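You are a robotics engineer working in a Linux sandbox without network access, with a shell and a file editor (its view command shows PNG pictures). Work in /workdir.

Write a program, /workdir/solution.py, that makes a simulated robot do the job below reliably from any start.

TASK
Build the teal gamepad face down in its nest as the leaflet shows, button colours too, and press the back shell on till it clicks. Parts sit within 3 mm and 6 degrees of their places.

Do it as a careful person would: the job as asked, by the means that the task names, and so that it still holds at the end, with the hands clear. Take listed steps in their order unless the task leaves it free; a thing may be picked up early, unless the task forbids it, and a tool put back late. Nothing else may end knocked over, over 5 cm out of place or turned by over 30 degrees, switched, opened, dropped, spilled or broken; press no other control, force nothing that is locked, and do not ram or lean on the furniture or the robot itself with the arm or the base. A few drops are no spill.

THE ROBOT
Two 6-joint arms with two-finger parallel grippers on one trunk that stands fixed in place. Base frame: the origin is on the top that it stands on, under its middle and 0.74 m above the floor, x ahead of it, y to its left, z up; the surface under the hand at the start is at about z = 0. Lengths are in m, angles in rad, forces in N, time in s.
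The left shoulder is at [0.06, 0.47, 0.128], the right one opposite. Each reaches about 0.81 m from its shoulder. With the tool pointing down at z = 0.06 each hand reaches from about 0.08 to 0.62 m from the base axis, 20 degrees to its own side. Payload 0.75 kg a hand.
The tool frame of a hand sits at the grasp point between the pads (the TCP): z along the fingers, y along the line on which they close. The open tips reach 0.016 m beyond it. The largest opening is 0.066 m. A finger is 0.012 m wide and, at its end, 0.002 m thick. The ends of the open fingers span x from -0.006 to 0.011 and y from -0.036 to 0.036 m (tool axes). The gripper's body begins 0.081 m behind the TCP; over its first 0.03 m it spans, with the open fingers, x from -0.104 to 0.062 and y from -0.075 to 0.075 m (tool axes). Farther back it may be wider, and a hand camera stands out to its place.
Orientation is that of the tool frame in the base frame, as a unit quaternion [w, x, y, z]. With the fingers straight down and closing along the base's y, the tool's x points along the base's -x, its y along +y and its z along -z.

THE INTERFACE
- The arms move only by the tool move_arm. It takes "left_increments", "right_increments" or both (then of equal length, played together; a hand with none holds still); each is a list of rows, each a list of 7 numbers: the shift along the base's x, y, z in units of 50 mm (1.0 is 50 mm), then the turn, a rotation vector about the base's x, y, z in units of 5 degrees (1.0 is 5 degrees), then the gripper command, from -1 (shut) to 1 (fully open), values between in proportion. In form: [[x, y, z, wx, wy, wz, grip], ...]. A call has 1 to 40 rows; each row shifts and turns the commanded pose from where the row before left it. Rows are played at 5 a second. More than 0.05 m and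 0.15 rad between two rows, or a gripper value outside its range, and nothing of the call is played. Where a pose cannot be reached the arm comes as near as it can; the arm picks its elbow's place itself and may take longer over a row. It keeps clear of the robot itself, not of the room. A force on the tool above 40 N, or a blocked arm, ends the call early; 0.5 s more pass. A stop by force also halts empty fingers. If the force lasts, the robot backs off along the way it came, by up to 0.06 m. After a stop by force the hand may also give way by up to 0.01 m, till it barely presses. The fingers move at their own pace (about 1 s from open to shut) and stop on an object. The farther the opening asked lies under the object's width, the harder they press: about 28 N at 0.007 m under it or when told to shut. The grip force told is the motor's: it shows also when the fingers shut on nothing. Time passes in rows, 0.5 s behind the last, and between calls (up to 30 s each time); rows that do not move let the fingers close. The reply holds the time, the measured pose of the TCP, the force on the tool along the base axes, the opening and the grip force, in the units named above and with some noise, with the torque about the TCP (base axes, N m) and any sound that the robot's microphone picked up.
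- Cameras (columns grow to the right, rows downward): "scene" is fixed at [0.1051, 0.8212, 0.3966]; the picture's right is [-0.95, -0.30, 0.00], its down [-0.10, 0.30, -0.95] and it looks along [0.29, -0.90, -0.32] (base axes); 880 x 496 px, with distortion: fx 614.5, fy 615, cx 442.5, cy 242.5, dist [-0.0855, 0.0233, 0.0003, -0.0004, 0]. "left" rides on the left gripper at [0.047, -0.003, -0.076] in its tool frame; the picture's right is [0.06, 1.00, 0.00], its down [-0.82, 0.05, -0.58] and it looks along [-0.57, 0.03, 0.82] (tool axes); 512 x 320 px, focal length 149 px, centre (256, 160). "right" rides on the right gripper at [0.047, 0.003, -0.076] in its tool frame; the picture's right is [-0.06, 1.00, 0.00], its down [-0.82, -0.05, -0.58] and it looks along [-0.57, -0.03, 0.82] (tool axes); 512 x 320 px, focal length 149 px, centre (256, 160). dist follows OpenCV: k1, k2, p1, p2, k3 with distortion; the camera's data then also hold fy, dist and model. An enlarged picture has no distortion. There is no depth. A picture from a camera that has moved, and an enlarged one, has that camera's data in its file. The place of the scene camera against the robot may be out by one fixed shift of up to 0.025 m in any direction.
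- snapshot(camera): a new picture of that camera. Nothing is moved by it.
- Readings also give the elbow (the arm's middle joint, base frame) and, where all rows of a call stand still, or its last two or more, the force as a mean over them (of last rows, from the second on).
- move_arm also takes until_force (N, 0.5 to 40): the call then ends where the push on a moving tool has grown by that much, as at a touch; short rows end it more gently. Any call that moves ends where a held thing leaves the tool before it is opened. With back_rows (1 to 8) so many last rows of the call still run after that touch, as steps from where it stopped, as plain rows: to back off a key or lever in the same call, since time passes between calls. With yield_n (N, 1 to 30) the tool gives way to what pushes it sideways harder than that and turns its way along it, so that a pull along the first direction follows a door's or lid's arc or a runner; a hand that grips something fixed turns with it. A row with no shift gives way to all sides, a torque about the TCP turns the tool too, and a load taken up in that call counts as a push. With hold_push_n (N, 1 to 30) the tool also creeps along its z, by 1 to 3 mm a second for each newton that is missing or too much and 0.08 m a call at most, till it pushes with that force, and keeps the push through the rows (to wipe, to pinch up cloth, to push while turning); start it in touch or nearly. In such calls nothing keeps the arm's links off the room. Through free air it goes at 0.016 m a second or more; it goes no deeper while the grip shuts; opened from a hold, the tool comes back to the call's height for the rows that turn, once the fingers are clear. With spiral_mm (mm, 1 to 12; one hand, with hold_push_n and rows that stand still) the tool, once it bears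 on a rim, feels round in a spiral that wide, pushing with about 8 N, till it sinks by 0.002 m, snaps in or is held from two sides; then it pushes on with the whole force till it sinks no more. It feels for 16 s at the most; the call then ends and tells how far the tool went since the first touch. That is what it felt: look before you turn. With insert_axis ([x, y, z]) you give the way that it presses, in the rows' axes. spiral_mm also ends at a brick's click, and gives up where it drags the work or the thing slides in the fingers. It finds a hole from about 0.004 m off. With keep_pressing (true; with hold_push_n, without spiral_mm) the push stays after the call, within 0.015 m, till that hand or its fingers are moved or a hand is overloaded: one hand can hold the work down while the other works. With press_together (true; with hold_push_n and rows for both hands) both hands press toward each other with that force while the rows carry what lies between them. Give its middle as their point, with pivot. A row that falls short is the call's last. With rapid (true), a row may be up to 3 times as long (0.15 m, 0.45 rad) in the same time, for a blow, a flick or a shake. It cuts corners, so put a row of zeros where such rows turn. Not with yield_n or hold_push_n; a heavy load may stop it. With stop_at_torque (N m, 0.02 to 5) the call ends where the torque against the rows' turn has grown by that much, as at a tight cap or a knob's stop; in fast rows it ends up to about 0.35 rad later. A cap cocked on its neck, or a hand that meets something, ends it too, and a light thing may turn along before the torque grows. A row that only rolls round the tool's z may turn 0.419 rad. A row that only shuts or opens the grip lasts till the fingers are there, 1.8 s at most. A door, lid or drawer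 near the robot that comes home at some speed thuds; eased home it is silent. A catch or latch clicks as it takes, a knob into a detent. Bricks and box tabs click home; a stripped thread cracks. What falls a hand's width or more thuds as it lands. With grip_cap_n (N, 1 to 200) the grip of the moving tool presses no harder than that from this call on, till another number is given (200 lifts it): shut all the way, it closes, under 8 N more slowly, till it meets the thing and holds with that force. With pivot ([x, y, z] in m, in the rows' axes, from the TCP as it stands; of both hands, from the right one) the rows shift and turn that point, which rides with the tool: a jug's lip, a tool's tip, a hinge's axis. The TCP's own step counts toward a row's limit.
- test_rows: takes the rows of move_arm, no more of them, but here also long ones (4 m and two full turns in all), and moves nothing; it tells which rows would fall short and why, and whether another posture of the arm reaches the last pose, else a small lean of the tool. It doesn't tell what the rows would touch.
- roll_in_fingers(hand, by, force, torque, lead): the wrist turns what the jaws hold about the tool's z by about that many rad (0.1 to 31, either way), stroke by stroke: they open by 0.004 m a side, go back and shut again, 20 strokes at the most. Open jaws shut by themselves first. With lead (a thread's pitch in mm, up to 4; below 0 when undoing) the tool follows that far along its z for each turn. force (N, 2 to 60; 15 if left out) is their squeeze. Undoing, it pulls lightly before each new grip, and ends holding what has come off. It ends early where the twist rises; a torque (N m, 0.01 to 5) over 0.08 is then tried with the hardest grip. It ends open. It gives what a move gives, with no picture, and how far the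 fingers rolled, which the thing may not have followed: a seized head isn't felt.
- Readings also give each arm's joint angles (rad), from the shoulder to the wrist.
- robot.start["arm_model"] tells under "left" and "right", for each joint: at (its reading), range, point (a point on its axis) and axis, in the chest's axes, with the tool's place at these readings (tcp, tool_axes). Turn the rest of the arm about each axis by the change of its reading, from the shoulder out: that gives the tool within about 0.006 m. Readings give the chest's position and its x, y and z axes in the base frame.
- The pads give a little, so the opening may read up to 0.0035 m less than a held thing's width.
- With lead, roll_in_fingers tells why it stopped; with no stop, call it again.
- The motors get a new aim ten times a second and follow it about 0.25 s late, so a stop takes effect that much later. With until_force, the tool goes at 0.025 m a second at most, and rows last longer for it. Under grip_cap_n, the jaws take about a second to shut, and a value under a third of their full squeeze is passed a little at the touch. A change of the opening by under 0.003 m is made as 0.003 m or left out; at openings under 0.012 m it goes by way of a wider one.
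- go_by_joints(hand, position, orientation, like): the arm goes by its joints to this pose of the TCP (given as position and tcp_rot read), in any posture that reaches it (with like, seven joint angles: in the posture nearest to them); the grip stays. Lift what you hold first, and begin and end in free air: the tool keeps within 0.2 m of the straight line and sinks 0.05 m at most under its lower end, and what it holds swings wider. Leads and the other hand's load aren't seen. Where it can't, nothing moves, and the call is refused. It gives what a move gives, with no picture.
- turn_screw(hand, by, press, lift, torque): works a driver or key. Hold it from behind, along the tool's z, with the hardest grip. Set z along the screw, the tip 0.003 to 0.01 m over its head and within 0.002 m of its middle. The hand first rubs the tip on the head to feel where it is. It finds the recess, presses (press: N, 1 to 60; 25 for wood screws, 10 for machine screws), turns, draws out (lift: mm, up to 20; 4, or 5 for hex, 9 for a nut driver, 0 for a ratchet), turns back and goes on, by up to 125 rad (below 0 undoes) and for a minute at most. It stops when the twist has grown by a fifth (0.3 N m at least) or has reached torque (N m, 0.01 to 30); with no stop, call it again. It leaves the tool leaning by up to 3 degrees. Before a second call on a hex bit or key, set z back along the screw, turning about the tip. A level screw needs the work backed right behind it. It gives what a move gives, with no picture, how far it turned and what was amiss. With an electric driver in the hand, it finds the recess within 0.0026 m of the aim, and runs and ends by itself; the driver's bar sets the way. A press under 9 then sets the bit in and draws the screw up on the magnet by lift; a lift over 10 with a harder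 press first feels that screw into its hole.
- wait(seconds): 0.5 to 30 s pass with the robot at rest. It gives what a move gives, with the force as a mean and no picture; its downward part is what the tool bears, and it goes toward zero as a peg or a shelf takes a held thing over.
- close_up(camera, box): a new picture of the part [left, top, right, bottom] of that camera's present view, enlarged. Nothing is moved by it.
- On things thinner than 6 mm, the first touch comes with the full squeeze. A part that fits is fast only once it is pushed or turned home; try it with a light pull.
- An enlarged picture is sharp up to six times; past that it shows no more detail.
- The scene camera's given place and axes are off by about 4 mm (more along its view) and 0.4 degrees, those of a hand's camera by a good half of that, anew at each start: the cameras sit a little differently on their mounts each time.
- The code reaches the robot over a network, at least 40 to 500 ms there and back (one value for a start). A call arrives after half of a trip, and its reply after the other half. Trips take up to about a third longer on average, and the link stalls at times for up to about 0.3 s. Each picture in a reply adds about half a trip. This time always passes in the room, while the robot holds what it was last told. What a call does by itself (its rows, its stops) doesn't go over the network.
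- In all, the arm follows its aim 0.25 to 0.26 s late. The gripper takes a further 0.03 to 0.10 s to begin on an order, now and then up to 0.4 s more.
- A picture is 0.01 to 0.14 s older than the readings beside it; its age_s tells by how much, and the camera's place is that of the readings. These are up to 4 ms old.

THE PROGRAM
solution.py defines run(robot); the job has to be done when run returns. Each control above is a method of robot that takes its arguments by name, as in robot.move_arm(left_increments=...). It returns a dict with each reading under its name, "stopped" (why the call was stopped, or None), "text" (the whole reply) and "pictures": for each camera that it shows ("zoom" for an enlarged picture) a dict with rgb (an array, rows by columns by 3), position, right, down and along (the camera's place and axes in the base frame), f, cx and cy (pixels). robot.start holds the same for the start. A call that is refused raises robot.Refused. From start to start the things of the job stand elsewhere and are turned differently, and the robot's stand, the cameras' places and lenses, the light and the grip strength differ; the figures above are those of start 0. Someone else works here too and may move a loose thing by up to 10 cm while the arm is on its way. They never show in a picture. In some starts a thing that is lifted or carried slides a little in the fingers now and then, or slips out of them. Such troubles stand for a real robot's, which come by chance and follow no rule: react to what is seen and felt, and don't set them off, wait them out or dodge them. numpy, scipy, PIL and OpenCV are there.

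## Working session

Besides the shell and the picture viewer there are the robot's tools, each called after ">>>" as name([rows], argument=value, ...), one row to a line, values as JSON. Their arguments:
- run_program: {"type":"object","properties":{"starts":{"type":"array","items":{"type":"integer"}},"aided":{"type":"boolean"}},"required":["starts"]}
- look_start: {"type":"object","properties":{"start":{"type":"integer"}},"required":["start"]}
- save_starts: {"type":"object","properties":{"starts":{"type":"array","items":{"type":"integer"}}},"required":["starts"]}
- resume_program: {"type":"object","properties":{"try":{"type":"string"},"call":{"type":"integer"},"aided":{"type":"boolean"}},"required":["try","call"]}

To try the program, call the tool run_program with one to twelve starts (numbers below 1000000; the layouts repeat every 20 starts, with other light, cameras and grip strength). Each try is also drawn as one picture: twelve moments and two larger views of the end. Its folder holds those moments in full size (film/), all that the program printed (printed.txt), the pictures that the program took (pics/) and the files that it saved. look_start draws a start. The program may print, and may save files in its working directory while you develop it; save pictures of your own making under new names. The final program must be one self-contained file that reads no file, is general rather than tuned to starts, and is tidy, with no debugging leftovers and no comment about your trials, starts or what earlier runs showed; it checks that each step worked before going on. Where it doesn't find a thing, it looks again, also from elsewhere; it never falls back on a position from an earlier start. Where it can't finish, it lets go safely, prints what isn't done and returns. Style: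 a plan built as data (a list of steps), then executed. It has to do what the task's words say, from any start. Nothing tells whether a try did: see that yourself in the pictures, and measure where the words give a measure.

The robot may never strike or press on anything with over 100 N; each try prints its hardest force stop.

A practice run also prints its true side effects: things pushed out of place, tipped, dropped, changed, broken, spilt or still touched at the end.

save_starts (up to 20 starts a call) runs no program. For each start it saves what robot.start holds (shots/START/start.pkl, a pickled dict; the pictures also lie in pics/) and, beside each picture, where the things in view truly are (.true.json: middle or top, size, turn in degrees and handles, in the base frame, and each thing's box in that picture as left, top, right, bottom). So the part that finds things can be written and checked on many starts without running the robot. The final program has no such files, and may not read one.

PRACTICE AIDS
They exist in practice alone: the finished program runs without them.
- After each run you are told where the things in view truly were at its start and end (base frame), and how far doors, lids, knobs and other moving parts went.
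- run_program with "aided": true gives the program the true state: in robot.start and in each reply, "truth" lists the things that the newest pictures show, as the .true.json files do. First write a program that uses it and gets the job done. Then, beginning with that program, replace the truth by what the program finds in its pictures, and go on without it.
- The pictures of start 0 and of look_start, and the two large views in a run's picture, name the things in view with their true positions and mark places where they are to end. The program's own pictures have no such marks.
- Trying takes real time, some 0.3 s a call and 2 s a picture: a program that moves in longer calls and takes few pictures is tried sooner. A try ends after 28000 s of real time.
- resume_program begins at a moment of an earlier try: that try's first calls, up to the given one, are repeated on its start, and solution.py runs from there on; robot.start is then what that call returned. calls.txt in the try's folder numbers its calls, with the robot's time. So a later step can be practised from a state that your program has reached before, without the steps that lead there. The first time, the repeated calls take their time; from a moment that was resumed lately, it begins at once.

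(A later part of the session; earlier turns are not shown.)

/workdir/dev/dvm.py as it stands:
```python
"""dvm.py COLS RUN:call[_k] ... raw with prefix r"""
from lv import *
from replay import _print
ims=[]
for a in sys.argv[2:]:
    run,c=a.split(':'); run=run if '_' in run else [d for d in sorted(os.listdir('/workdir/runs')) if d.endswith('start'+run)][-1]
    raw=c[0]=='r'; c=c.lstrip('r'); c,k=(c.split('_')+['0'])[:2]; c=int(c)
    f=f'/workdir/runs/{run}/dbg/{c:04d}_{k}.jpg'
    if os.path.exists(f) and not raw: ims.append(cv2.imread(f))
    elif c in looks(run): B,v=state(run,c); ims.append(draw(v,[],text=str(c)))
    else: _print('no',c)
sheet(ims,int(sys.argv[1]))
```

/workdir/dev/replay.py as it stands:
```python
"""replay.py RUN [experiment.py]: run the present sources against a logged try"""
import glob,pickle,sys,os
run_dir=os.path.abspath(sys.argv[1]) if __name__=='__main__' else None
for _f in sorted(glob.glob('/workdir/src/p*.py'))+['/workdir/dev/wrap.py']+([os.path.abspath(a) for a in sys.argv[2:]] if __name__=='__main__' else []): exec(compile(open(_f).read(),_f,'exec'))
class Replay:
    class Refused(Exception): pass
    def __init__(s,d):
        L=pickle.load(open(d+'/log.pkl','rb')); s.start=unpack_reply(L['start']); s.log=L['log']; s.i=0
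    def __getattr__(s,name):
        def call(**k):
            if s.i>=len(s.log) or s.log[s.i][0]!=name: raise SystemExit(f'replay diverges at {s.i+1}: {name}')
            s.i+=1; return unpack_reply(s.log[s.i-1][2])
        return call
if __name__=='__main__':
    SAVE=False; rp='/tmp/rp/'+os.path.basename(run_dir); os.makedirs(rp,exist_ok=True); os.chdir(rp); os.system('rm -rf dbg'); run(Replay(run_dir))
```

```bash
cd /workdir; cat src/p3_vision.py
```

```text
# ------------------------------------------------------------------------------- vision

class View:
    """A picture with its camera's pose, and the things that may hide others in it."""

    def __init__(self, picture, camera, balance, fingers):
        self.rgb = picture["rgb"].astype(np.float32) * balance.astype(np.float32)
        self.f, self.centre = picture["f"], np.array([picture["cx"], picture["cy"]])
        self.size = np.array(self.rgb.shape[1::-1])
        self.camera = camera
        self.fingers = self.covers = fingers        # lists of (solids, pose)
        self.blurs = {}

    def among(self, things):
        """The same view, knowing of these things as well."""
        def shows(points):
            pixels = self.project(points)
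            return (pixels.max(0) > 0).all() and (pixels.min(0) < self.size).all()

        view = copy(self)
        view.covers = self.fingers + [([s for s in solids if shows(apply(pose, s.points))], pose) for solids, pose in things]
        return view

    def project(self, points):
        local = apply(inv(self.camera), points)
        return local[..., :2] / np.maximum(local[..., 2:], 1.0) * self.f + self.centre

    def scale_at(self, point):
        """Pixels per mm."""
        return self.f / max((point - self.camera[:3, 3]) @ self.camera[:3, 2], 1.0)

    def point_at(self, pixel, height):
        """Where the line of sight through a pixel meets a level plane."""
        ray = self.camera[:3, :3] @ np.r_[(np.asarray(pixel) - self.centre) / self.f, 1]
        return self.camera[:3, 3] + ray * (height - self.camera[2, 3]) / min(ray[2], -1e-3)

    def inside(self, pixels, margin=2):
        return ((pixels > margin) & (pixels < self.size - margin)).all(-1)

    def sample(self, pixels, blur=0, image=None):
        if image is None:
            if blur not in self.blurs:
                self.blurs[blur] = cv2.GaussianBlur(self.rgb, (0, 0), blur) if blur else self.rgb
            image = self.blurs[blur]
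        at = (pixels - 0.5).astype(np.float32)
        return cv2.remap(image, at[..., 0], at[..., 1], cv2.INTER_LINEAR, borderMode=cv2.BORDER_REPLICATE)

    def blocked(self, points, things, near=0.0, far=1.0):
        """Which lines of sight meet one of the things between these fractions of the way."""
        hit = np.zeros(len(points), bool)
        for solids, pose in things:
            eye = apply(inv(pose), self.camera[:3, 3])
            rays = apply(inv(pose), points) - eye
            for solid in solids:
                enter, leave = solid.span(eye, rays)
                hit |= (enter < leave) & (enter < far) & (leave > near)
        return hit

    def silhouette(self, solids, pose, shrink=1.0, corner=(0, 0), shape=None, whole=False):
        """A picture that is 1 where the coloured pieces (or all of them) show."""
        image = np.zeros(shape or self.rgb.shape[:2], np.uint8)
        points = [apply(pose, solid.points) for solid in solids]
        eye = self.camera[:3, 3]
        order = sorted(range(len(solids)), key=lambda k: -norm(points[k].mean(0) - eye))
        for k in order:
            pixels = np.clip(self.project(points[k]) / shrink - corner - 0.5, -4000, 4000)
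            hull = cv2.convexHull(np.round(pixels * 8).astype(np.int32))
            cv2.fillConvexPoly(image, hull, int(whole or solids[k].coloured), shift=3)
        return image

    def covered(self):
        mask = np.zeros(self.rgb.shape[:2], np.uint8)
        for solids, pose in self.fingers:
            mask |= self.silhouette(solids, pose, whole=True)
        return cv2.dilate(mask, np.ones((3, 3), np.uint8)) > 0

    def share(self, model, pose):
        """How much of a thing is in the picture and not hidden by others."""
        points = apply(pose, model.surface)
        return (self.inside(self.project(points)) & ~self.blocked(points, self.covers, far=0.99)).mean()

    def right_way_round(self, model, pose):
        """The pose, or its half turn if the bold print shows on the other side."""
        def ink(turned_pose):
            patch = self.sample(self.project(apply(turned_pose, model.bold_print))).mean(2) + 1
            return 1 - np.mean(patch / cv2.dilate(patch, np.ones((7, 7), np.uint8)))

        return pose if model.bold_print is None else max(pose @ turned(Z, [0, 180]), key=ink)

    def grain(self, blur):
        """For each pixel, the doubled direction of the edge there as a vector of length 0 to 1."""
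        image = 16 * np.sqrt(cv2.GaussianBlur(self.rgb, (0, 0), blur))
        dx, dy = (cv2.Sobel(image, -1, *order, scale=blur / 8) for order in ((1, 0), (0, 1)))
        xx, yy, xy = ((a * b).sum(2) for a, b in ((dx, dx), (dy, dy), (dx, dy)))
        return np.dstack([xx - yy, 2 * xy]) * (~self.covered() / (xx + yy + 20))[..., None]

    def likeness(self, model):
        """From -1 to 1 for each pixel: how much it looks like the model's colour."""
        rgb = cv2.GaussianBlur(self.rgb, (0, 0), 0.8)
        hue, saturation, value = cv2.split(cv2.cvtColor(rgb, cv2.COLOR_RGB2HSV))
        free = ~self.covered()
        if model.colour in ("dark", "light"):
            window = 5 * model.radius * self.scale_at(self.point_at(self.size / 2, 0))
            shrink = min(1, 21 / window)
            plain = np.where(free & (saturation < 0.3), value, np.median(value[free])).clip(0, 255).astype(np.uint8)
            ground = cv2.medianBlur(cv2.resize(plain, None, fx=shrink, fy=shrink, interpolation=cv2.INTER_AREA), 21)
            ratio = np.log((value + 5) / (cv2.resize(ground, tuple(self.size)) + 5.0))
            score = (-ratio - 0.25) / 0.2 if model.colour == "dark" else (ratio - 0.12) / 0.1
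            score = np.minimum(score, (0.2 * value + 12 - saturation * value) / 5)
        else:
            middle, tolerance, least = model.colour
            score = np.minimum((tolerance - abs((hue - middle + 180) % 360 - 180)) / 4, (saturation - least) / 0.06)
            score = np.minimum(score, (saturation * value - 10) / 4)
        return np.where(free, np.clip(score, -1, 1), 0).astype(np.float32)


def visible_edges(model, pose, view):
    """The model's edge samples that the view shows, and for each a direction across it.

    A crease, with both its faces in view, shows by its shading alone; next to the outline it is left out.
    """
    edges = model.edges.copy()
    sight = apply(inv(pose), view.camera[:3, 3]) - edges["at"]
    facing = np.array([(edges[face] * unit(sight)).sum(1) for face in ("upper", "lower")])
    (upper, lower), crease = facing > 0, edges["ridge"] & (facing > 0.12).all(0)
    edges["key"][crease], edges["signed"][crease] = LIGHT, False
    keep = crease | (upper != lower) & (upper | ((edges["upper"] * edges["lower"]).sum(1) > -0.99))
    edges, upper, sight = edges[keep], upper[keep], sight[keep]
    across = np.cross(edges["along"], np.where(upper[:, None], edges["upper"], -edges["lower"]))
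    aside = unit(np.cross(edges["along"], sight))
    aside *= np.sign((aside * across).sum(1, keepdims=True))
    beside = apply(pose, edges["at"] + 0.3 * aside + 0.8 * unit(sight))
    keep = view.inside(view.project(beside), 3)
    keep &= ~view.blocked(beside, [(model.solids, pose)] + view.covers)
    keep &= ~view.blocked(apply(pose, edges["at"] - 0.5 * aside + 1.5 * unit(sight)), view.covers)
    if model.colour == "dark":
        behind = view.blocked(apply(pose, edges["at"] + aside), [(model.solids, pose)] + view.fingers, far=9)
        keep &= ~(behind & edges["signed"])
    return edges[keep], aside[keep]


def match_edges(edges, aside, pose, view, reach):
    """For each edge sample: its normal in the picture, the edge found along it, and its strength."""
    pixels = view.project(apply(pose, edges["at"]))
    along = unit(view.project(apply(pose, edges["at"] + 0.1 * edges["along"])) - pixels)
    normal = np.c_[-along[:, 1], along[:, 0]]
    normal *= np.sign(((view.project(apply(pose, edges["at"] + 0.1 * aside)) - pixels) * normal).sum(1))[:, None]
    pace = max(0.5, reach / 10)
    offsets = np.arange(-np.ceil(reach / pace) - 3, np.ceil(reach / pace) + 4) * pace
    line = pixels[:, None] + normal[:, None] * offsets[:, None]
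    profile = sum(view.sample(line + k * pace * along[:, None], int(pace)) for k in (-3, 0, 3)) / 3
    brightness = np.clip(profile.mean((1, 2)) / 90, 0.45, 1)
    profile = (profile * edges["key"][:, None]).sum(2) / brightness[:, None]
    fall = profile[:, :-4] - profile[:, 4:]
    fall = np.where(edges["signed"][:, None], fall, abs(fall))
    offsets = offsets[2:-2]
    peak = (fall[:, 1:-1] >= fall[:, :-2]) & (fall[:, 1:-1] > fall[:, 2:])
    merit = peak * np.sqrt(np.maximum(fall[:, 1:-1], 0)) * np.exp(-0.5 * (offsets[1:-1] / reach) ** 2)
    best, rows = merit.argmax(1) + 1, np.arange(len(edges))
    before, top, after = (fall[rows, best + k] for k in (-1, 0, 1))
    offset = offsets[best] + pace * 0.5 * (before - after) / np.minimum(before - 2 * top + after, -1e-6)
    strength = np.clip((top - 3) / 9, 0, 1) * (merit.max(1) > 0)
    return normal, pixels + normal * np.clip(offset, -2 * reach, 2 * reach)[:, None], strength


FINE = (2.5, 1.5, 1, 0.6, 0.5)      # reaches of a fit that starts close
INDEPENDENT = 15                    # neighbouring edge samples err alike, so all together count as this many


@dataclass
class Fit:
    pose: np.ndarray
    quality: float = 0.0    # the share of the edges in view that were found where the model has them
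    count: int = 0          # edge samples in view
    score: float = 0.0      # the quality, together with how well the colour fits

    @property
    def found(self):
        return self.quality * self.count


def belief(pose, shift, turn, axes=np.eye(3)):
    """A prior on a pose: spreads in mm and degrees, along and about the given axes (columns)."""
    weights = np.zeros((6, 6))
    weights[:3, :3] = axes.T / np.broadcast_to(shift, 3)[:, None]
    weights[3:, 3:] = axes.T / np.radians(np.broadcast_to(turn, 3))[:, None]
    return pose, weights.T @ weights


def refine(model, pose, view, reaches, prior):
    """Fit the model's edges to a view, looking as far (mm) as each reach says in turn."""
    expected, firmness = prior
    for reach in reaches:
        edges, aside = visible_edges(model, pose, view)
        if len(edges) < 8:
            return Fit(pose)
        scale = view.scale_at(apply(pose, model.middle))
        span = max(2.0, reach * scale)
        normal, target, strength = match_edges(edges, aside, pose, view, span)
        spread = max(0.5, span / 5)
        for _ in range(5):
            points = apply(pose, edges["at"])
            miss = ((target - view.project(points)) * normal).sum(1)
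            local = apply(inv(view.camera), points)
            slope = np.c_[normal, -(normal * local[:, :2]).sum(1) / local[:, 2]] * view.f / local[:, 2:]
            slope = slope @ view.camera[:3, :3].T
            slope = np.c_[slope, np.cross(points - pose[:3, 3], slope)]
            weight = strength / (1 + (miss / spread) ** 2) / spread ** 2 * min(1, INDEPENDENT / len(edges))
            pull = slope.T @ (weight * miss) - firmness @ gap(pose, expected)
            pose = moved(pose, np.linalg.solve(firmness + slope.T @ (slope * weight[:, None]), pull))
    found = np.minimum(1, 2 * strength) * (abs(miss) < max(0.8, 0.2 * scale))
    return Fit(pose, found.mean(), len(edges))


def overlap(model, pose, view, likeness):
    """How well the model's colour shows where it should, and not around it; from 0 to 1."""
    shape = view.silhouette(model.solids, pose) > 0
    grow = max(3, int(4 * view.scale_at(apply(pose, model.middle))))
    around = (cv2.dilate(shape.astype(np.uint8), np.ones((2 * grow + 1,) * 2, np.uint8)) > 0) & ~shape
    inside, outside = ((region & (likeness > 0)).sum() / max(1, (region & (likeness != 0)).sum()) for region in (shape, around))
    return inside * (1 - outside)


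def slide(model, poses, view, likeness, reach):
    """Slide each pose on its level, by up to `reach`, onto matching pixels; the best come first."""
    middle = np.mean([apply(pose, model.middle) for pose in poses], axis=0)
    scale = view.scale_at(middle)
    shrink = max(1.0, model.radius * scale / 32)
    small = cv2.resize(likeness, None, fx=1 / shrink, fy=1 / shrink, interpolation=cv2.INTER_AREA)
    play = int(reach * scale / shrink) + 1
    half = int(1.6 * model.radius * scale / shrink) + 2
    results = []
    for pose in poses:
        centre = apply(pose, model.middle)
        pixel = view.project(centre)
        corner = np.round(pixel / shrink) - half
        shape = view.silhouette(model.solids, pose, shrink, corner, (2 * half, 2 * half)).astype(np.float32)
        window = cv2.warpAffine(small, np.c_[np.eye(2), play - corner], (2 * (half + play),) * 2,
                                flags=cv2.INTER_NEAREST, borderValue=-0.3)
        _, score, _, best = cv2.minMaxLoc(cv2.matchTemplate(window, shape, cv2.TM_CCORR))
        shift = view.point_at(pixel + (np.array(best) - play) * shrink, centre[2]) - centre
        results.append((score, pose_of(shift) @ pose))
    return [pose for _, pose in sorted(results, key=lambda result: -result[0])]


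def snap(model, poses, view, grain, reach):
    """Slide each pose on its level, by up to `reach`, onto edges that run like its own; the best come first."""
    results = []
    for pose in poses:
        edges, _ = visible_edges(model, pose, view)
        edges = edges[::len(edges) // 100 + 1]
        shifts = grid(*[np.linspace(-reach, reach, 2 * int(min(14, reach / 0.6)) + 1)] * 2)
        at = apply(pose, edges["at"])
        x, y = unit(view.project(apply(pose, edges["at"] + 0.1 * edges["along"])) - view.project(at)).T
        if len(edges) >= 8:
            scores = (view.sample(view.project(at + shifts[:, None]), image=grain) * np.c_[y * y - x * x, -2 * x * y]).sum(2)
            results.append((scores.mean(1).max(), pose_of(shifts[scores.mean(1).argmax()]) @ pose))
    return [pose for _, pose in sorted(results, key=lambda result: -result[0])]


def track(model, view, prior, reach, poses=None):
    """The best fit of a thing that should be within `reach` of the prior's pose, or of one of the poses."""
    expected, firmness = prior
    grain = view.grain(max(1.0, 0.3 * view.scale_at(apply(expected, model.middle))))
    starts = [(expected, FINE[3:]), (expected, FINE[1:])]
    starts += [(pose, FINE[1:]) for pose in snap(model, [expected] if poses is None else poses, view, grain, reach)[:3]]

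    def merit(fit):
        step = gap(fit.pose, expected)
        return fit.quality - 0.03 * np.sqrt(step @ firmness @ step)

    return max((refine(model, pose, view, reaches, prior) for pose, reaches in starts), key=merit)


def settled(model, fit, view):
    """The fit with the thing standing level, unless the view shows that it leans."""
    axis, spot = fit.pose[:3, 2], pose_of(model.spot)
    upright = moved(fit.pose @ spot, np.r_[0, 0, 0, np.cross(axis, Z * np.sign(axis[2]))]) @ inv(spot)
    steady = refine(model, upright, view, FINE[1:], belief(upright, 3, (0.3, 0.3, 8)))
    return replace(fit, pose=steady.pose) if abs(axis[2]) > 0.92 and steady.found > 0.88 * fit.found else fit


def blobs(likeness):
    """The middles (pixels) and areas of the patches that match."""
    _, _, stats, middles = cv2.connectedComponentsWithStats((likeness > 0).astype(np.uint8))
    return [(middle + 0.5, area) for middle, area in zip(middles[1:], stats[1:, cv2.CC_STAT_AREA]) if area >= 12]


def leaning(model, pose, degrees):
    """The pose tipped about the middle of the model's colour, in eight directions."""
    spot = pose_of(model.spot)
    return [moved(pose @ spot, np.r_[0, 0, 0, turn, 0]) @ inv(spot) for turn in circle(np.radians(degrees), corners=8)]


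def detect(model, view, guesses_at, shift, turn, lean=0):
    """Fits of the model to the patches of its colour in a view, the best first.

    `guesses_at` gives, for a pixel, groups of poses in which the thing might lie there. Where
    none fits well, the thing may stand on an edge and `lean` by about so many degrees.
    """
    scale = view.scale_at(view.point_at(view.size / 2, 0))
    closing = cv2.getStructuringElement(cv2.MORPH_ELLIPSE, (int(0.07 * model.radius * scale) * 2 + 1,) * 2)
    likeness = cv2.morphologyEx(view.likeness(model), cv2.MORPH_CLOSE, closing)
    grain = view.grain(max(1.0, 0.35 * scale))
    by_colour = 0.15 if model.colour == "dark" else 0.5      # shadows and gloss blur the shape of a dark thing
    coarse = [reach for reach in (6, 4, *FINE) if reach < model.radius / 4]

    def judged(pose, reaches, handicap):
        fit = refine(model, pose, view, reaches, belief(pose, shift, turn))
        strayed = max(0, abs(gap(fit.pose, pose)[2]) / shift[2] - 1.5)
        fit.score = (1 - by_colour) * fit.quality + by_colour * overlap(model, fit.pose, view, likeness)
        fit.score -= handicap + 0.05 * strayed
        fit.score *= min(1, view.share(model, fit.pose) + 0.05 + model.radius / 200)
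        return fit

    fits = []
    for pixel, area in blobs(likeness):
        if not 0.05 < area / view.scale_at(view.point_at(pixel, 15)) ** 2 / model.area < 4:
            continue
        tried = []
        for handicap, poses in guesses_at(pixel):
            for group in halves(slide(model, poses, view, likeness, 0.6 * model.radius)):
                for reach in (0.25, 0.1):
                    group = slide(model, group[:max(3, len(group) // 2)], view, likeness, reach * model.radius)
                tried.append(judged(group[0], coarse, handicap))
                for pose in snap(model, group[:3], view, grain, min(9, 0.6 * model.radius))[:1]:
                    tried.append(judged(pose, FINE if model.radius > 40 else FINE[2:], handicap))
        best = best_of(tried)
        if lean and best.score > 0.45 and best.quality < 0.8:
            best = best_of([best] + [judged(pose, coarse[-4:], 0.05) for pose in leaning(model, best.pose, lean)])
        fits.append(best)
    return sorted((fit for fit in fits if fit.count), key=lambda fit: -fit.score)


def best_of(fits):
    return max(fits, key=lambda fit: fit.score, default=Fit(np.eye(4)))


def halves(poses):
    """The poses that head as the first one does, and those that head the other way."""
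    groups = [[pose for pose in poses if (pose[:3, 0] @ poses[0][:3, 0] > 0) == alike] for alike in (True, False)]
    return [group for group in groups if group]
```

```bash
cd /workdir/dev; python3 dvm.py 3 024_start16:r403 024_start16:r405 024_start16:r407 024_start16:r435 024_start16:r437 024_start16:r439 024_start16:r763 024_start16:r903 024_start16:r401; cat lv.py
```

```text
from replay import *
from replay import _print
sys.path.insert(0,'/workdir')
_L={}
def log(run):
    if run not in _L: _L.clear(); _L[run]=pickle.load(open(f'/workdir/runs/{run}/log.pkl','rb'))['log']
    return _L[run]
def pic(run,c): return unpack_reply(log(run)[c-1][2])['pictures']['zoom']
def kept(run,test=lambda k:True):
    for k in pickle.load(open(f'/workdir/runs/{run}/keep.pkl','rb')):
        if test(k): yield k,View(pic(run,k['call']),k['camera'],k['balance'],[(fingers_model(round(k['opening'])).solids,k['hand'])])
def sheet(ims,cols=3,scale=1):
    ims=[cv2.resize(i,None,fx=scale,fy=scale,interpolation=cv2.INTER_AREA) for i in ims]; ims+=[ims[0]*0]*(-len(ims)%cols)
    if os.path.exists('/workdir/v/a.png'): os.remove('/workdir/v/a.png')
    cv2.imwrite('/workdir/v/a.png',np.vstack([np.hstack(ims[k:k+cols]) for k in range(0,len(ims),cols)]))

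_K={}
def looks(run):
    if run not in _K: _K[run]={k['call']:k for k in pickle.load(open(f'/workdir/runs/{run}/looks.pkl','rb'))}
    return _K[run]
_B=[]
def state(run,c):
    """bench and view as they were at call c"""
    k=looks(run)[c]
    if not _B: _B.append(Bench())
    B=_B[0]; B.shell=k['shell']; B.leaflet=k['leaflet']
    for n,(pose,score,seated,seat) in k['parts'].items():
        p=B.parts[n]; p.pose,p.score,p.seated,p.seat=pose,score,seated,seat
    return B,View(pic(run,c),k['camera'],k['balance'],[(fingers_model(round(k['opening'])).solids,k['hand'])])
def builder(run,c):
    class R: start=unpack_reply(pickle.load(open(f'/workdir/runs/{run}/log.pkl','rb'))['start'])
    b=Builder(R); B,v=state(run,c); b.bench=B
    for k in sorted(looks(run)):
        if k<=c:
            L=looks(run)[k]; a=[a for a in b.arms if a.side==L['arm']][0]
            a.offsets,a.mount,a.angles,a.opening,a.grip=L['offsets'],L['mount'],L['angles'],L['opening'],L['grip']
    return b,v
```

View /workdir/dev/v/a.png

```text
The path /workdir/dev/v/a.png does not exist. Please provide a valid path.
```

View /workdir/v/a.png

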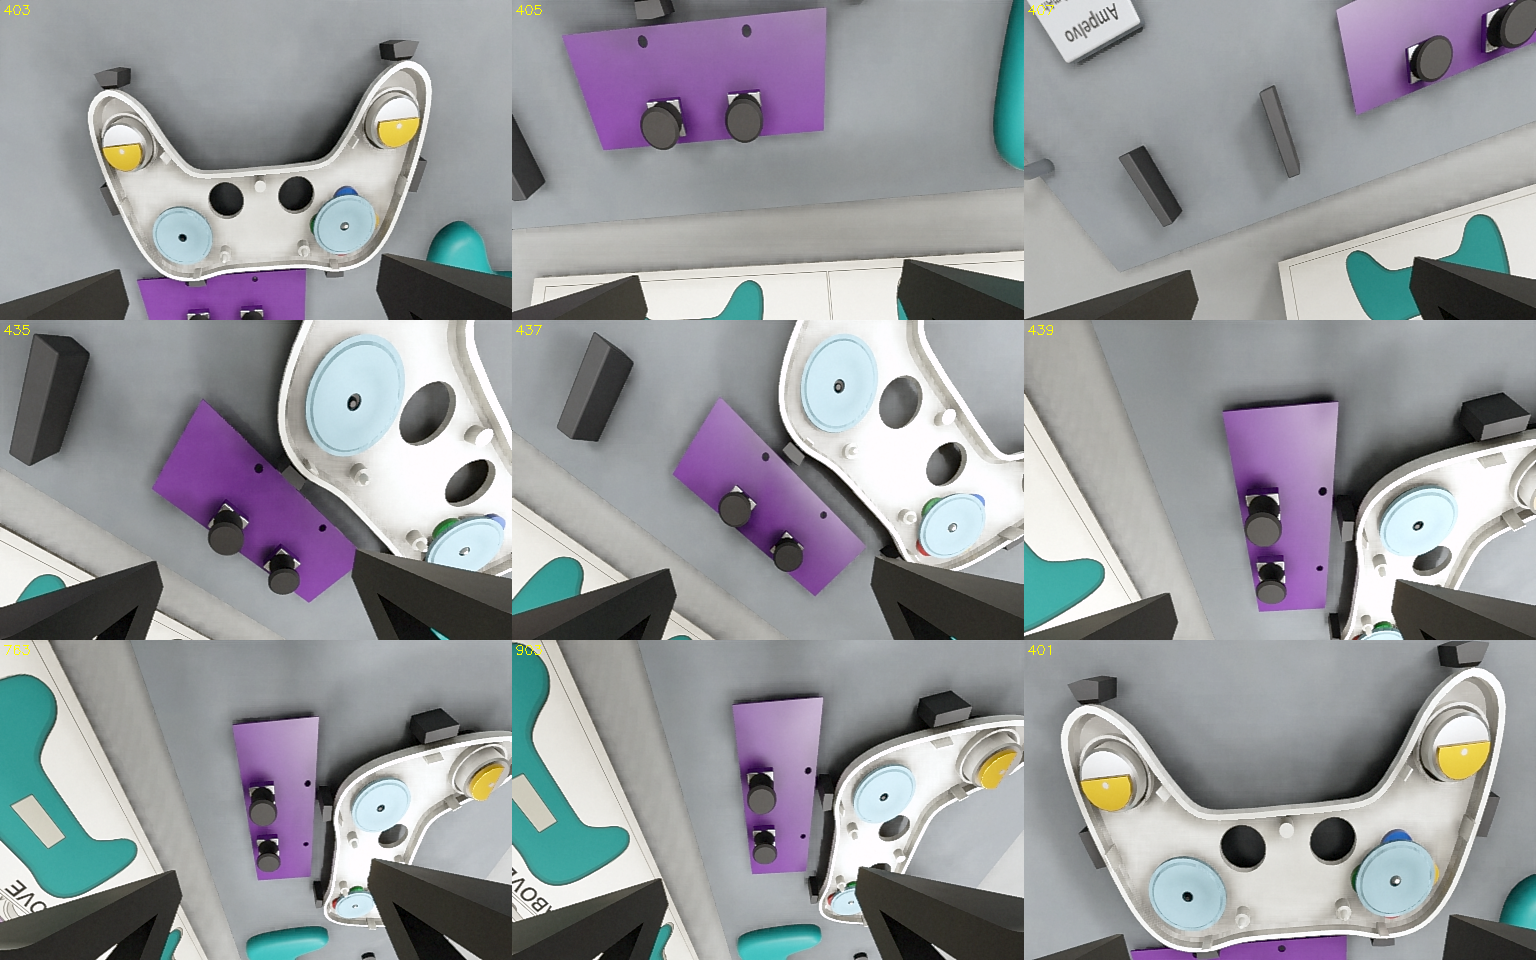

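```bash
cd /workdir; cat src/p5_planning.py
```

```text
# ----------------------------------------------------------------------------- planning

@lru_cache(None)
def hand_points(opening):
    """Points on the fingers, and on the underside of the rest of the hand."""
    backs = (0, 1, 2, 3.5, 5, 7, 9, 12, 15, 19, 24, 30, 37, 45)
    rings = np.concatenate([finger_points(opening, side, backs) for side in (1, -1)])
    fingers = [rings + share * (np.roll(rings, 1, 1) - rings) for share in np.arange(6) / 6]
    across = np.linspace(-1, 1, 11) * (opening / 2 + 28)
    body = [grid(np.linspace(-23, 24, 5), across, -50), grid(np.linspace(-29, 30, 6), across, -62),
            grid(np.linspace(-30, 30, 6), np.linspace(-78, 78, 14), -94),
            grid(np.linspace(-122, -35, 8), np.linspace(-45, 45, 8), -110),
            grid(np.linspace(30, 60, 4), np.linspace(-16, 16, 4), -86),
            np.c_[circle(55, corners=12), np.full(12, -200)]]
    return np.reshape(fingers, (-1, 3)), np.vstack(body)


class Terrain:
    """The height of everything on the bench, on a 1 mm grid, also widened by each margin."""
    CORNER, SHAPE, WIDEST_MARGIN = np.array([-80, -620]), (880, 1240), 12

    def __init__(self, things, layer=0):
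        heights = np.full(self.SHAPE, layer, np.float32)
        for solids, pose in things:
            back = inv(pose)
            for solid in solids:
                cells = self.cells(apply(pose, solid.points))
                rows, columns = np.mgrid[tuple(map(slice, cells.min(0), cells.max(0) + 1))]
                above = np.stack([rows + self.CORNER[0], columns + self.CORNER[1], 0 * rows + 1000], -1)
                enter, leave = solid.span(apply(back, above), -back[:3, 2])
                heights[rows, columns] = np.maximum(heights[rows, columns], np.where(enter < leave, 1000 - enter, 0))
        self.maps = [heights]
        for margin in range(self.WIDEST_MARGIN):
            shape = cv2.MORPH_CROSS if margin % 2 else cv2.MORPH_RECT
            self.maps.append(cv2.dilate(self.maps[-1], cv2.getStructuringElement(shape, (3, 3))))

    def cells(self, points):
        return np.clip(np.round(points[..., :2] - self.CORNER), 0, np.array(self.SHAPE) - 1).astype(int)

    def height(self, points, margin=0):
        cells = self.cells(points)
        return self.maps[margin][cells[..., 0], cells[..., 1]]

    def room(self, poses, points, headroom):
        """For each pose, the margin by which its points clear everything; -1 if they don't."""
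        placed = points @ poses[..., :3, :3].swapaxes(-1, -2) + poses[..., None, :3, 3]
        cells = self.cells(placed)
        flat = cells[..., 0] * self.SHAPE[1] + cells[..., 1]
        return sum((placed[..., 2] > heights.take(flat) + min(margin, headroom) * 0.5).all(-1)
                   for margin, heights in enumerate(self.maps)) - 1

    def clearance(self, hands, opening):
        fingers, body = hand_points(round(opening))
        return np.minimum(self.room(hands, fingers, 1), 2 * self.room(hands, body, 12) - 12)


def free_room(arm, hands, terrain):
    """For each pose, the margin by which the hand and its load stay clear."""
    opening = max(arm.grip, arm.opening)
    points = [hand_points(round(opening))[0], hand_points(round(arm.opening))[0]]
    if arm.load:
        points.append(apply(arm.load.held, arm.load.part.model.surface))
    return np.minimum(terrain.clearance(hands, opening), terrain.room(hands, np.vstack(points), 12))


def choose_route(arm, goal, terrain):
    """Poses between which straight ways take the hand up, across and down to the goal.

    Where the trunk is in the way, the crossing is made farther ahead.
    """
    start, options = arm.pose, []
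    for ahead, height in product((0, 70), (0, 55, 65, 80, 100, 130, 165, 200)):
        first, last = (raised(end, max(0, height - end[2, 3])) for end in (start, goal))
        tops = arm.within_reach(pose_of(np.outer((0, ahead, ahead, 0), X)) @ [first, first, last, last])
        crossing = np.concatenate([arm.line(*ends, 6) for ends in zip(tops, tops[1:])])
        rooms = free_room(arm, raised(crossing, -SAG), terrain)
        options.append((rooms, tops))
        if rooms.min() >= 10:
            break
    rooms, tops = max(options, key=lambda option: option[0].min() + option[0].mean() / 20)
    if rooms.min() < min(2, rooms[0], rooms[-1]):
        raise Trouble(f"no free way for the {arm.side} hand")
    stops = [start]
    for stop in (*tops, goal):
        if norm(gap(stop, stops[-1]) * [1, 1, 1, 99, 99, 99]) > 1:
            stops.append(stop)
    return stops


def choose_viewpoint(arm, point, distance, slant, bearing, terrain):
    """A pose from which the camera sees the point from this far, and its cost.

    The line of sight should be `slant` degrees off the vertical and, if given, run along `bearing`.
    """
    azimuth, lean, aside = (a.ravel() for a in np.meshgrid(np.arange(-180, 180, 15), np.arange(-50, 31, 5), (6, 13, 20)))
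    hands = hand_pose((0, 0, 0), azimuth, lean)
    sights = -(hands @ turned(Y, -aside))[:, :3, 2]
    hands[:, :3, 3] = point + distance * sights - hands[:, :3, :3] @ arm.mount[:3, 3]
    angles = arm.chain.inverse(hands) - arm.offsets
    if bearing is None:
        astray = abs(aside - lean - slant)
    else:
        astray = np.degrees(np.arccos(np.clip(sights @ (turned(Z, bearing) @ turned(Y, -slant))[:3, 2], -1, 1)))
    cost = astray / 12 + abs(aside - 13) / 20 + abs(lean) / 60
    cost += (abs(angles - arm.angles) * [1, 1, 0.5, 0.4, 0.4, 0.4]).sum(1)
    line = point + sights[:, None] * np.arange(16, 90, 4)[:, None]
    cost += 3 * (line[..., 2] < terrain.height(line, 4)).any(1)
    usable = np.flatnonzero(arm.chain.allows(angles) & (hands[:, 2, 3] > 52))
    usable = usable[terrain.clearance(hands[usable], WIDEST) >= 10]
    if not len(usable):
        return None, np.inf
    best = usable[cost[usable].argmin()]
    return hands[best], cost[best]


def fit_arms(arms, sightings, shell):
    """Find each arm's joint offsets from views of the front shell; gives the shell's pose.

    A sighting is an arm, its read joint angles and the shell's pose as its camera saw it.
    """
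    floor = pose_of(FLOOR * Z)
    spreads = np.r_[0.25, 0.25, 0.5, np.radians([0.25, 0.25, 0.1])]
    expected = np.r_[300, 300, 0.2, np.tile([0.02] * 6 + [0.004] * 3, len(arms))]

    def unpack(values):
        own = values[3:].reshape(-1, 9)
        return (moved(shell, np.r_[values[:2], 0, 0, 0, values[2]]),
                {arm: (mine[:6], pose_of(turn=mine[6:]) @ arm.mount) for arm, mine in zip(arms, own)})

    def misses(values):
        place, settings = unpack(values)
        seen = [arm.chain.forward(angles + settings[arm][0]) @ settings[arm][1] @ pose for arm, angles, pose in sightings]
        return np.concatenate([gap(pose @ floor, place @ floor) / spreads for pose in seen] + [values / expected])

    place, settings = unpack(least_squares(misses, 0 * expected, x_scale=expected, loss="soft_l1", f_scale=3).x)
    for arm in arms:
        arm.offsets, arm.mount = settings[arm]
    return place


@dataclass
class Grip:
    """A way to take a part: across `width`, with the fingertips `depth` past `place` in the part's frame.

    Without a depth, the lower corner of the fingertips comes level with `place`.
    """
    width: float
    place: tuple
    leans: tuple                # against the part's own axis: from, at best, to
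    azimuths: tuple = None      # None for a round part
    depth: float = None
    handicap: float = 0.0


@dataclass(eq=False)
class Part:
    name: str
    model: Model
    grips: list
    rests: list                 # (handicap, turns) in which it may be found lying
    ways: int                   # in how many ways round it fits its seat
    entry: float                # how far above its seat it first meets the shell
    release: float = 0.0        # how far above its seat it is let go
    seat: np.ndarray = None     # in the front shell's frame
    stand: np.ndarray = None    # where it can be set down, if it doesn't stand on a flat top
    lifted: Model = None        # its looks in the hand, if they differ
    captive: bool = False       # drawn out of its seat again, it would take the shell along
    pose: np.ndarray = None     # None while it isn't known, or in a hand
    score: float = 0.0          # how well it was seen there
    last_place: np.ndarray = None
    seated: bool = False
    stopovers: int = 0          # how often it has been set down to be taken anew

    def lose(self, place):
        self.pose, self.score, self.last_place = None, 0.0, place

    def seats(self, shell):
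        return shell @ self.seat @ turned(Z, np.arange(self.ways) * 360 / self.ways)


def lying(tilt, headings=(0,), spins=(0,)):
    return np.array([turned(Z, heading) @ turned(Y, tilt) @ turned(Z, spin) for heading in headings for spin in spins])


def gamepad_parts():
    """The loose parts by name; the buttons get their seats from the leaflet."""
    def every(step, end=360):
        return range(0, end, step)

    def across(widths, place, lean):
        return [Grip(width, place, (-lean, 0, lean), azimuths) for width, azimuths in zip(widths, ((90, 270), (0, 180)))]

    button_grips = [Grip(14, (0, 0, 11), (-120, -5, 120), depth=2.5), Grip(14, (0, 0, 10), (-20, 0, 20), handicap=4),
                    Grip(11, (0, 0, 4), (120, 180, 240), depth=2)]
    button_rests = [(0, lying(0)), (0.03, lying(79, every(15))), (0.05, lying(180))]
    parts = [Part(f"{colour} button", button_model(colour), button_grips, button_rests, 24, STEM_LENGTH, 5)
             for colour in BUTTON_COLOURS]
    cross_grips = [Grip(30, (0, 0, 11), (-45, -15, -15), depth=2.5), Grip(30, (0, 0, 10), (-20, -15, -10), handicap=4)]
    parts.append(Part("cross", cross_model(False), cross_grips, [(0, lying(0))], 4, STEM_LENGTH, 3.5,
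                      pose_of((*CROSS_HOLE, FLOOR - STEM_LENGTH)), lifted=cross_model(True)))
    pad, motor = pad_model(), motor_model()
    motor_rests = [(0, lying(0, every(15)))] + [(0.03, lying(90, [heading], every(45))) for heading in every(30)]
    for side, centre, cup in zip(("left", "right"), (CLUSTER, CROSS_HOLE), CUPS):
        parts.append(Part(f"{side} pad", pad, [Grip(35, (0, 0, 0.3), (-35, 5, 35))],
                          [(0, lying(0))], 24, 4.5, 0.5, pose_of((*centre, FLOOR + 4))))
        parts.append(Part(f"{side} motor", motor, [Grip(22, (0, 0, 12), (-120, 5, 120), depth=2.5)],
                          motor_rests, 1, 6, 0.5, pose_of((*cup, FLOOR))))
    parts.append(Part("main board", main_board_model(), across((34.8, 54.8), (-4.5, 0, 2.3), 60),
                      [(abs(tilt) / 4000, lying(tilt, every(8))) for tilt in (0, 43, 55, -66, -80)], 1, 7.5, 0,
                      pose_of((-6, 0, PCB_SEAT)), pose_of((80, -185, STAND_TOP)), captive=True))
    parts.append(Part("battery", battery_model(), across((30, 50), (0, 0, 4.6), 45),
                      [(0, lying(0, every(6, 180)))], 1, 4, 0, pose_of((-10.5, 0, PCB_SEAT + PCB_THICK))))
    parts.append(Part("back shell", back_shell_model(), across((58.3,), (-5, 0, 1.5), 40),
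                      [(0, lying(0, every(6)))], 1, TAB_TOP - LID_SEAT, 0, pose_of(LID_SEAT * Z)))
    return {part.name: part for part in parts}


def level(pose):
    """The pose on the bench's top that has the same place and heading."""
    return pose_of(pose[:3, 3] * (X + Y)) @ turned(Z, heading_of(pose[:3, 0]))


def resting(model, poses, places):
    """The poses, shifted so that the model's middle is over each place and its lowest point level with it."""
    poses = np.array(np.broadcast_arrays(poses, pose_of(places))[0])
    turns = poses[..., :3, :3]
    poses[..., :3, 3] = places - (turns @ model.middle) * (X + Y)
    poses[..., 2, 3] -= (turns[..., 2, :] @ model.points.T).min(-1)
    return poses


@dataclass
class Hold:
    """A planned grasp of a part by an arm."""
    arm: Arm
    grasp: np.ndarray           # the hand in the part's frame
    width: float
    opening: float              # of the fingers, while they come down around the part
    cost: float = 0.0


@dataclass
class Transfer:
    """One carry of a part, to its seat or to a stopover on the bench."""
    part: Part
    hold: Hold = None
    target: np.ndarray = None   # where the part is let go
    cost: float = np.inf
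    final: bool = False
    held: np.ndarray = None     # the part in the hand's frame, as last measured


def clears_bench(hands):
    """Whether the gripper's body stays off a flat top; it bulges more on the side away from its camera."""
    return (hands[..., 2, 2] < -0.54) & (hands[..., 2, 0] < 0.65)


def strain(arm, hands):
    """How awkward poses of the hand are for the arm; infinite where it cannot work."""
    angles = arm.chain.inverse(hands) - arm.offsets
    lean = 180 - tilt_of(hands)
    cost = (lean / 32) ** 2 + 20 * hands[..., 2, 1] ** 2 + 5 * np.maximum(0, 0.95 - angles[..., 2]) + abs(angles[..., 5]) / 4
    return np.where(arm.chain.allows(angles) & arm.reaches(raised(hands, 30)) & clears_bench(hands), cost, np.inf)


def tightness(clearance):
    return np.where(clearance < 0, np.inf, 5 / (1 + np.maximum(clearance, 0)) ** 1.3)


def grasps_of(grip, pose, step=1):
    """The hand's poses in the frame of a part that lies in this pose, and their costs."""
    least, best, most = grip.leans
    azimuths = grip.azimuths or heading_of(pose[2, :3]) * (tilt_of(pose) > 20) + np.arange(0, 360, 15 * step)
    azimuth, lean = (a.ravel() for a in np.meshgrid(azimuths, np.arange(least, most + 1, 5 * step)))
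    grasps = hand_pose(grip.place, azimuth, lean)
    if grip.depth is None:
        grasps[:, 2, 3] += 4.6 * abs(grasps[:, 2, 0])
    else:
        grasps = grasps @ pose_of(grip.depth * Z)
    return grasps, grip.handicap + np.minimum(((lean - best) / 28) ** 2, 4)


def holds_on(part, arm, terrain):
    """The ways in which this arm can take the part where it lies."""
    holds = []
    for grip in part.grips:
        grasps, costs = grasps_of(grip, part.pose)
        costs = costs + strain(arm, part.pose @ grasps)
        grasps, costs = grasps[costs < 20], costs[costs < 20]
        if len(grasps):
            openings = np.minimum(grip.width + np.array([12, 8, 5]), WIDEST)
            extra = np.array([tightness(terrain.clearance(part.pose @ grasps, opening)) + 0.5 * k
                              for k, opening in enumerate(openings)])
            holds += [Hold(arm, grasp, grip.width, openings[k], cost)
                      for cost, grasp, k in zip(costs + extra.min(0), grasps, extra.argmin(0)) if cost < np.inf]
    return holds


def best_transfer(part, holds, targets_for, terrain):
    """The cheapest pair of a hold and a target; `targets_for` gives a grasp's targets and their costs."""
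    best = Transfer(part)
    for hold in sorted(holds, key=lambda hold: hold.cost):
        targets, costs = targets_for(hold.grasp)
        if hold.cost + np.min(costs, initial=np.inf) >= best.cost:
            continue
        hands = targets @ hold.grasp
        costs = hold.cost + costs + strain(hold.arm, hands)
        order = [k for k in np.argsort(costs)[:30] if costs[k] < best.cost]
        if order:
            costs = costs[order] + tightness(terrain.clearance(hands[order], min(hold.width + 5, WIDEST)))
            if costs.min() < best.cost:
                best = Transfer(part, hold, targets[order[costs.argmin()]], costs.min())
    return best


def seating_cost(part, grasp):
    """A part is set in less surely by a hand that leans far, or whose camera can't see how a small part leans."""
    blind = np.clip(grasp[..., 2, 0] * 12, 0, 3) * (part.model.radius < 20)
    return (np.maximum(0, 180 - tilt_of(grasp) - 20) / 8) ** 2 + blind


def onward_costs(part, arms, starts, seats, terrain):
    """What it would cost to take the part from each start to its seat, or else to stand it up elsewhere."""
    costs = np.full(len(starts), 30.0)
    for arm, grip in product(arms, part.grips if len(starts) else []):
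        grasps, own = grasps_of(grip, starts[0], 1 if grip.azimuths else 2)
        usable = clears_bench(grasps) & clears_bench(starts[0] @ grasps)
        grasps, own = grasps[usable], own[usable]
        if len(grasps):
            hands = seats[::max(1, len(seats) // 12), None] @ grasps
            at_seat = np.minimum(strain(arm, hands) + seating_cost(part, grasps), 12)
            at_seat[at_seat < 12] += tightness(terrain.clearance(hands[at_seat < 12], min(grip.width + 5, WIDEST)))
            own = own + np.minimum(at_seat.min(0), 12)
            good = np.argsort(own)[:48]
            totals = strain(arm, starts[:, None] @ grasps[good]) + own[good]
            best = good[totals.argmin(1)]
            costs = np.minimum(costs, totals.min(1) + tightness(terrain.clearance(starts @ grasps[best], min(grip.width + 8, WIDEST))))
    return costs


def stopovers(part, arms, bench, terrain):
    """For best_transfer: the ways to set a part down where either arm can take it anew."""
    places = grid(range(150, 460, 15), range(-300, 301, 15))
    far = np.max([np.linalg.norm(places - arm.chain.shoulder, axis=1) for arm in arms], axis=0)
    places = places[np.argsort(far + 3 * np.maximum(0, 200 - places[:, 0]))]

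    def spread(pose, step):
        """Poses, turned as this one is but for their heading, in which the part has a flat top to itself."""
        poses = resting(part.model, turned(Z, np.arange(0, 360, step)) @ pose, np.zeros(3))
        outlines = (part.model.footing @ poses[:, :3, :3].swapaxes(1, 2) + poses[:, None, :3, 3]) + places[:, None, None]
        grounds = terrain.height(outlines).min(-1)
        free = (terrain.height(outlines, 12).max(-1) < grounds + 0.5) & (grounds < BOARD_TOP + 1)
        chosen = np.isin(np.arange(len(places)), np.flatnonzero(free.any(1))[:42:3])
        return (pose_of(places[:, None] + grounds[..., None] * Z) @ poses)[free & chosen[:, None]]

    groups = [spread(bench.shell, 15) if part.stand is None else bench.shell @ part.stand @ turned(Z, [0, 180])]
    if part.pose is not None and tilt_of(part.pose) > 30:
        groups.append(spread(part.pose, 30))
    seats = raised(part.seats(bench.shell), part.release)
    costs = np.concatenate([onward_costs(part, arms, group, seats, terrain) + extra for group, extra in zip(groups, (0, 12))])

    def targets_for(grasp):
        """Besides those, the part can go under an upright hand, or on its side if it is upside down."""
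        turns = [DOWN @ inv(grasp)] if grasp[2, 2] < 0.5 else turned(grasp[:3, 1], [90, -90])
        anyhow = np.concatenate([spread(turn, 45) for turn in turns])
        return np.concatenate([*groups, anyhow]), np.r_[costs, np.full(len(anyhow), 41.0)]

    return targets_for


def plan_transfer(part, holds, arms, bench):
    """The part's next carry: straight to its seat, unless a stopover is much cheaper."""
    terrain, reluctance = bench.terrain(without=part), 2.5 + 4 * part.stopovers
    seats = raised(part.seats(bench.shell), part.release)
    best = best_transfer(part, holds, lambda grasp: (seats, seating_cost(part, grasp)), terrain)
    best.final = True
    if best.cost > reluctance + 2:
        relay = best_transfer(part, holds, stopovers(part, arms, bench, terrain), terrain)
        best = relay if relay.cost + reluctance < best.cost else best
    if best.hold is None:
        raise Trouble(f"neither hand can take the {part.name} on from where it is")
    return best


def plan_set_down(load, arms, bench):
    """Where to let go of a part as it is held now, from as little height as can be."""
    terrain = bench.terrain()
    hold = replace(load.hold, grasp=inv(load.held))
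    targets, costs = stopovers(load.part, arms, bench, terrain)(hold.grasp)
    for drop in (0, 3, 8, 20):
        relay = best_transfer(load.part, [hold], lambda grasp: (raised(targets, drop), costs), terrain)
        if relay.hold is not None:
            return relay.target
    raise Trouble(f"there is no room to set the {load.part.name} down")
```

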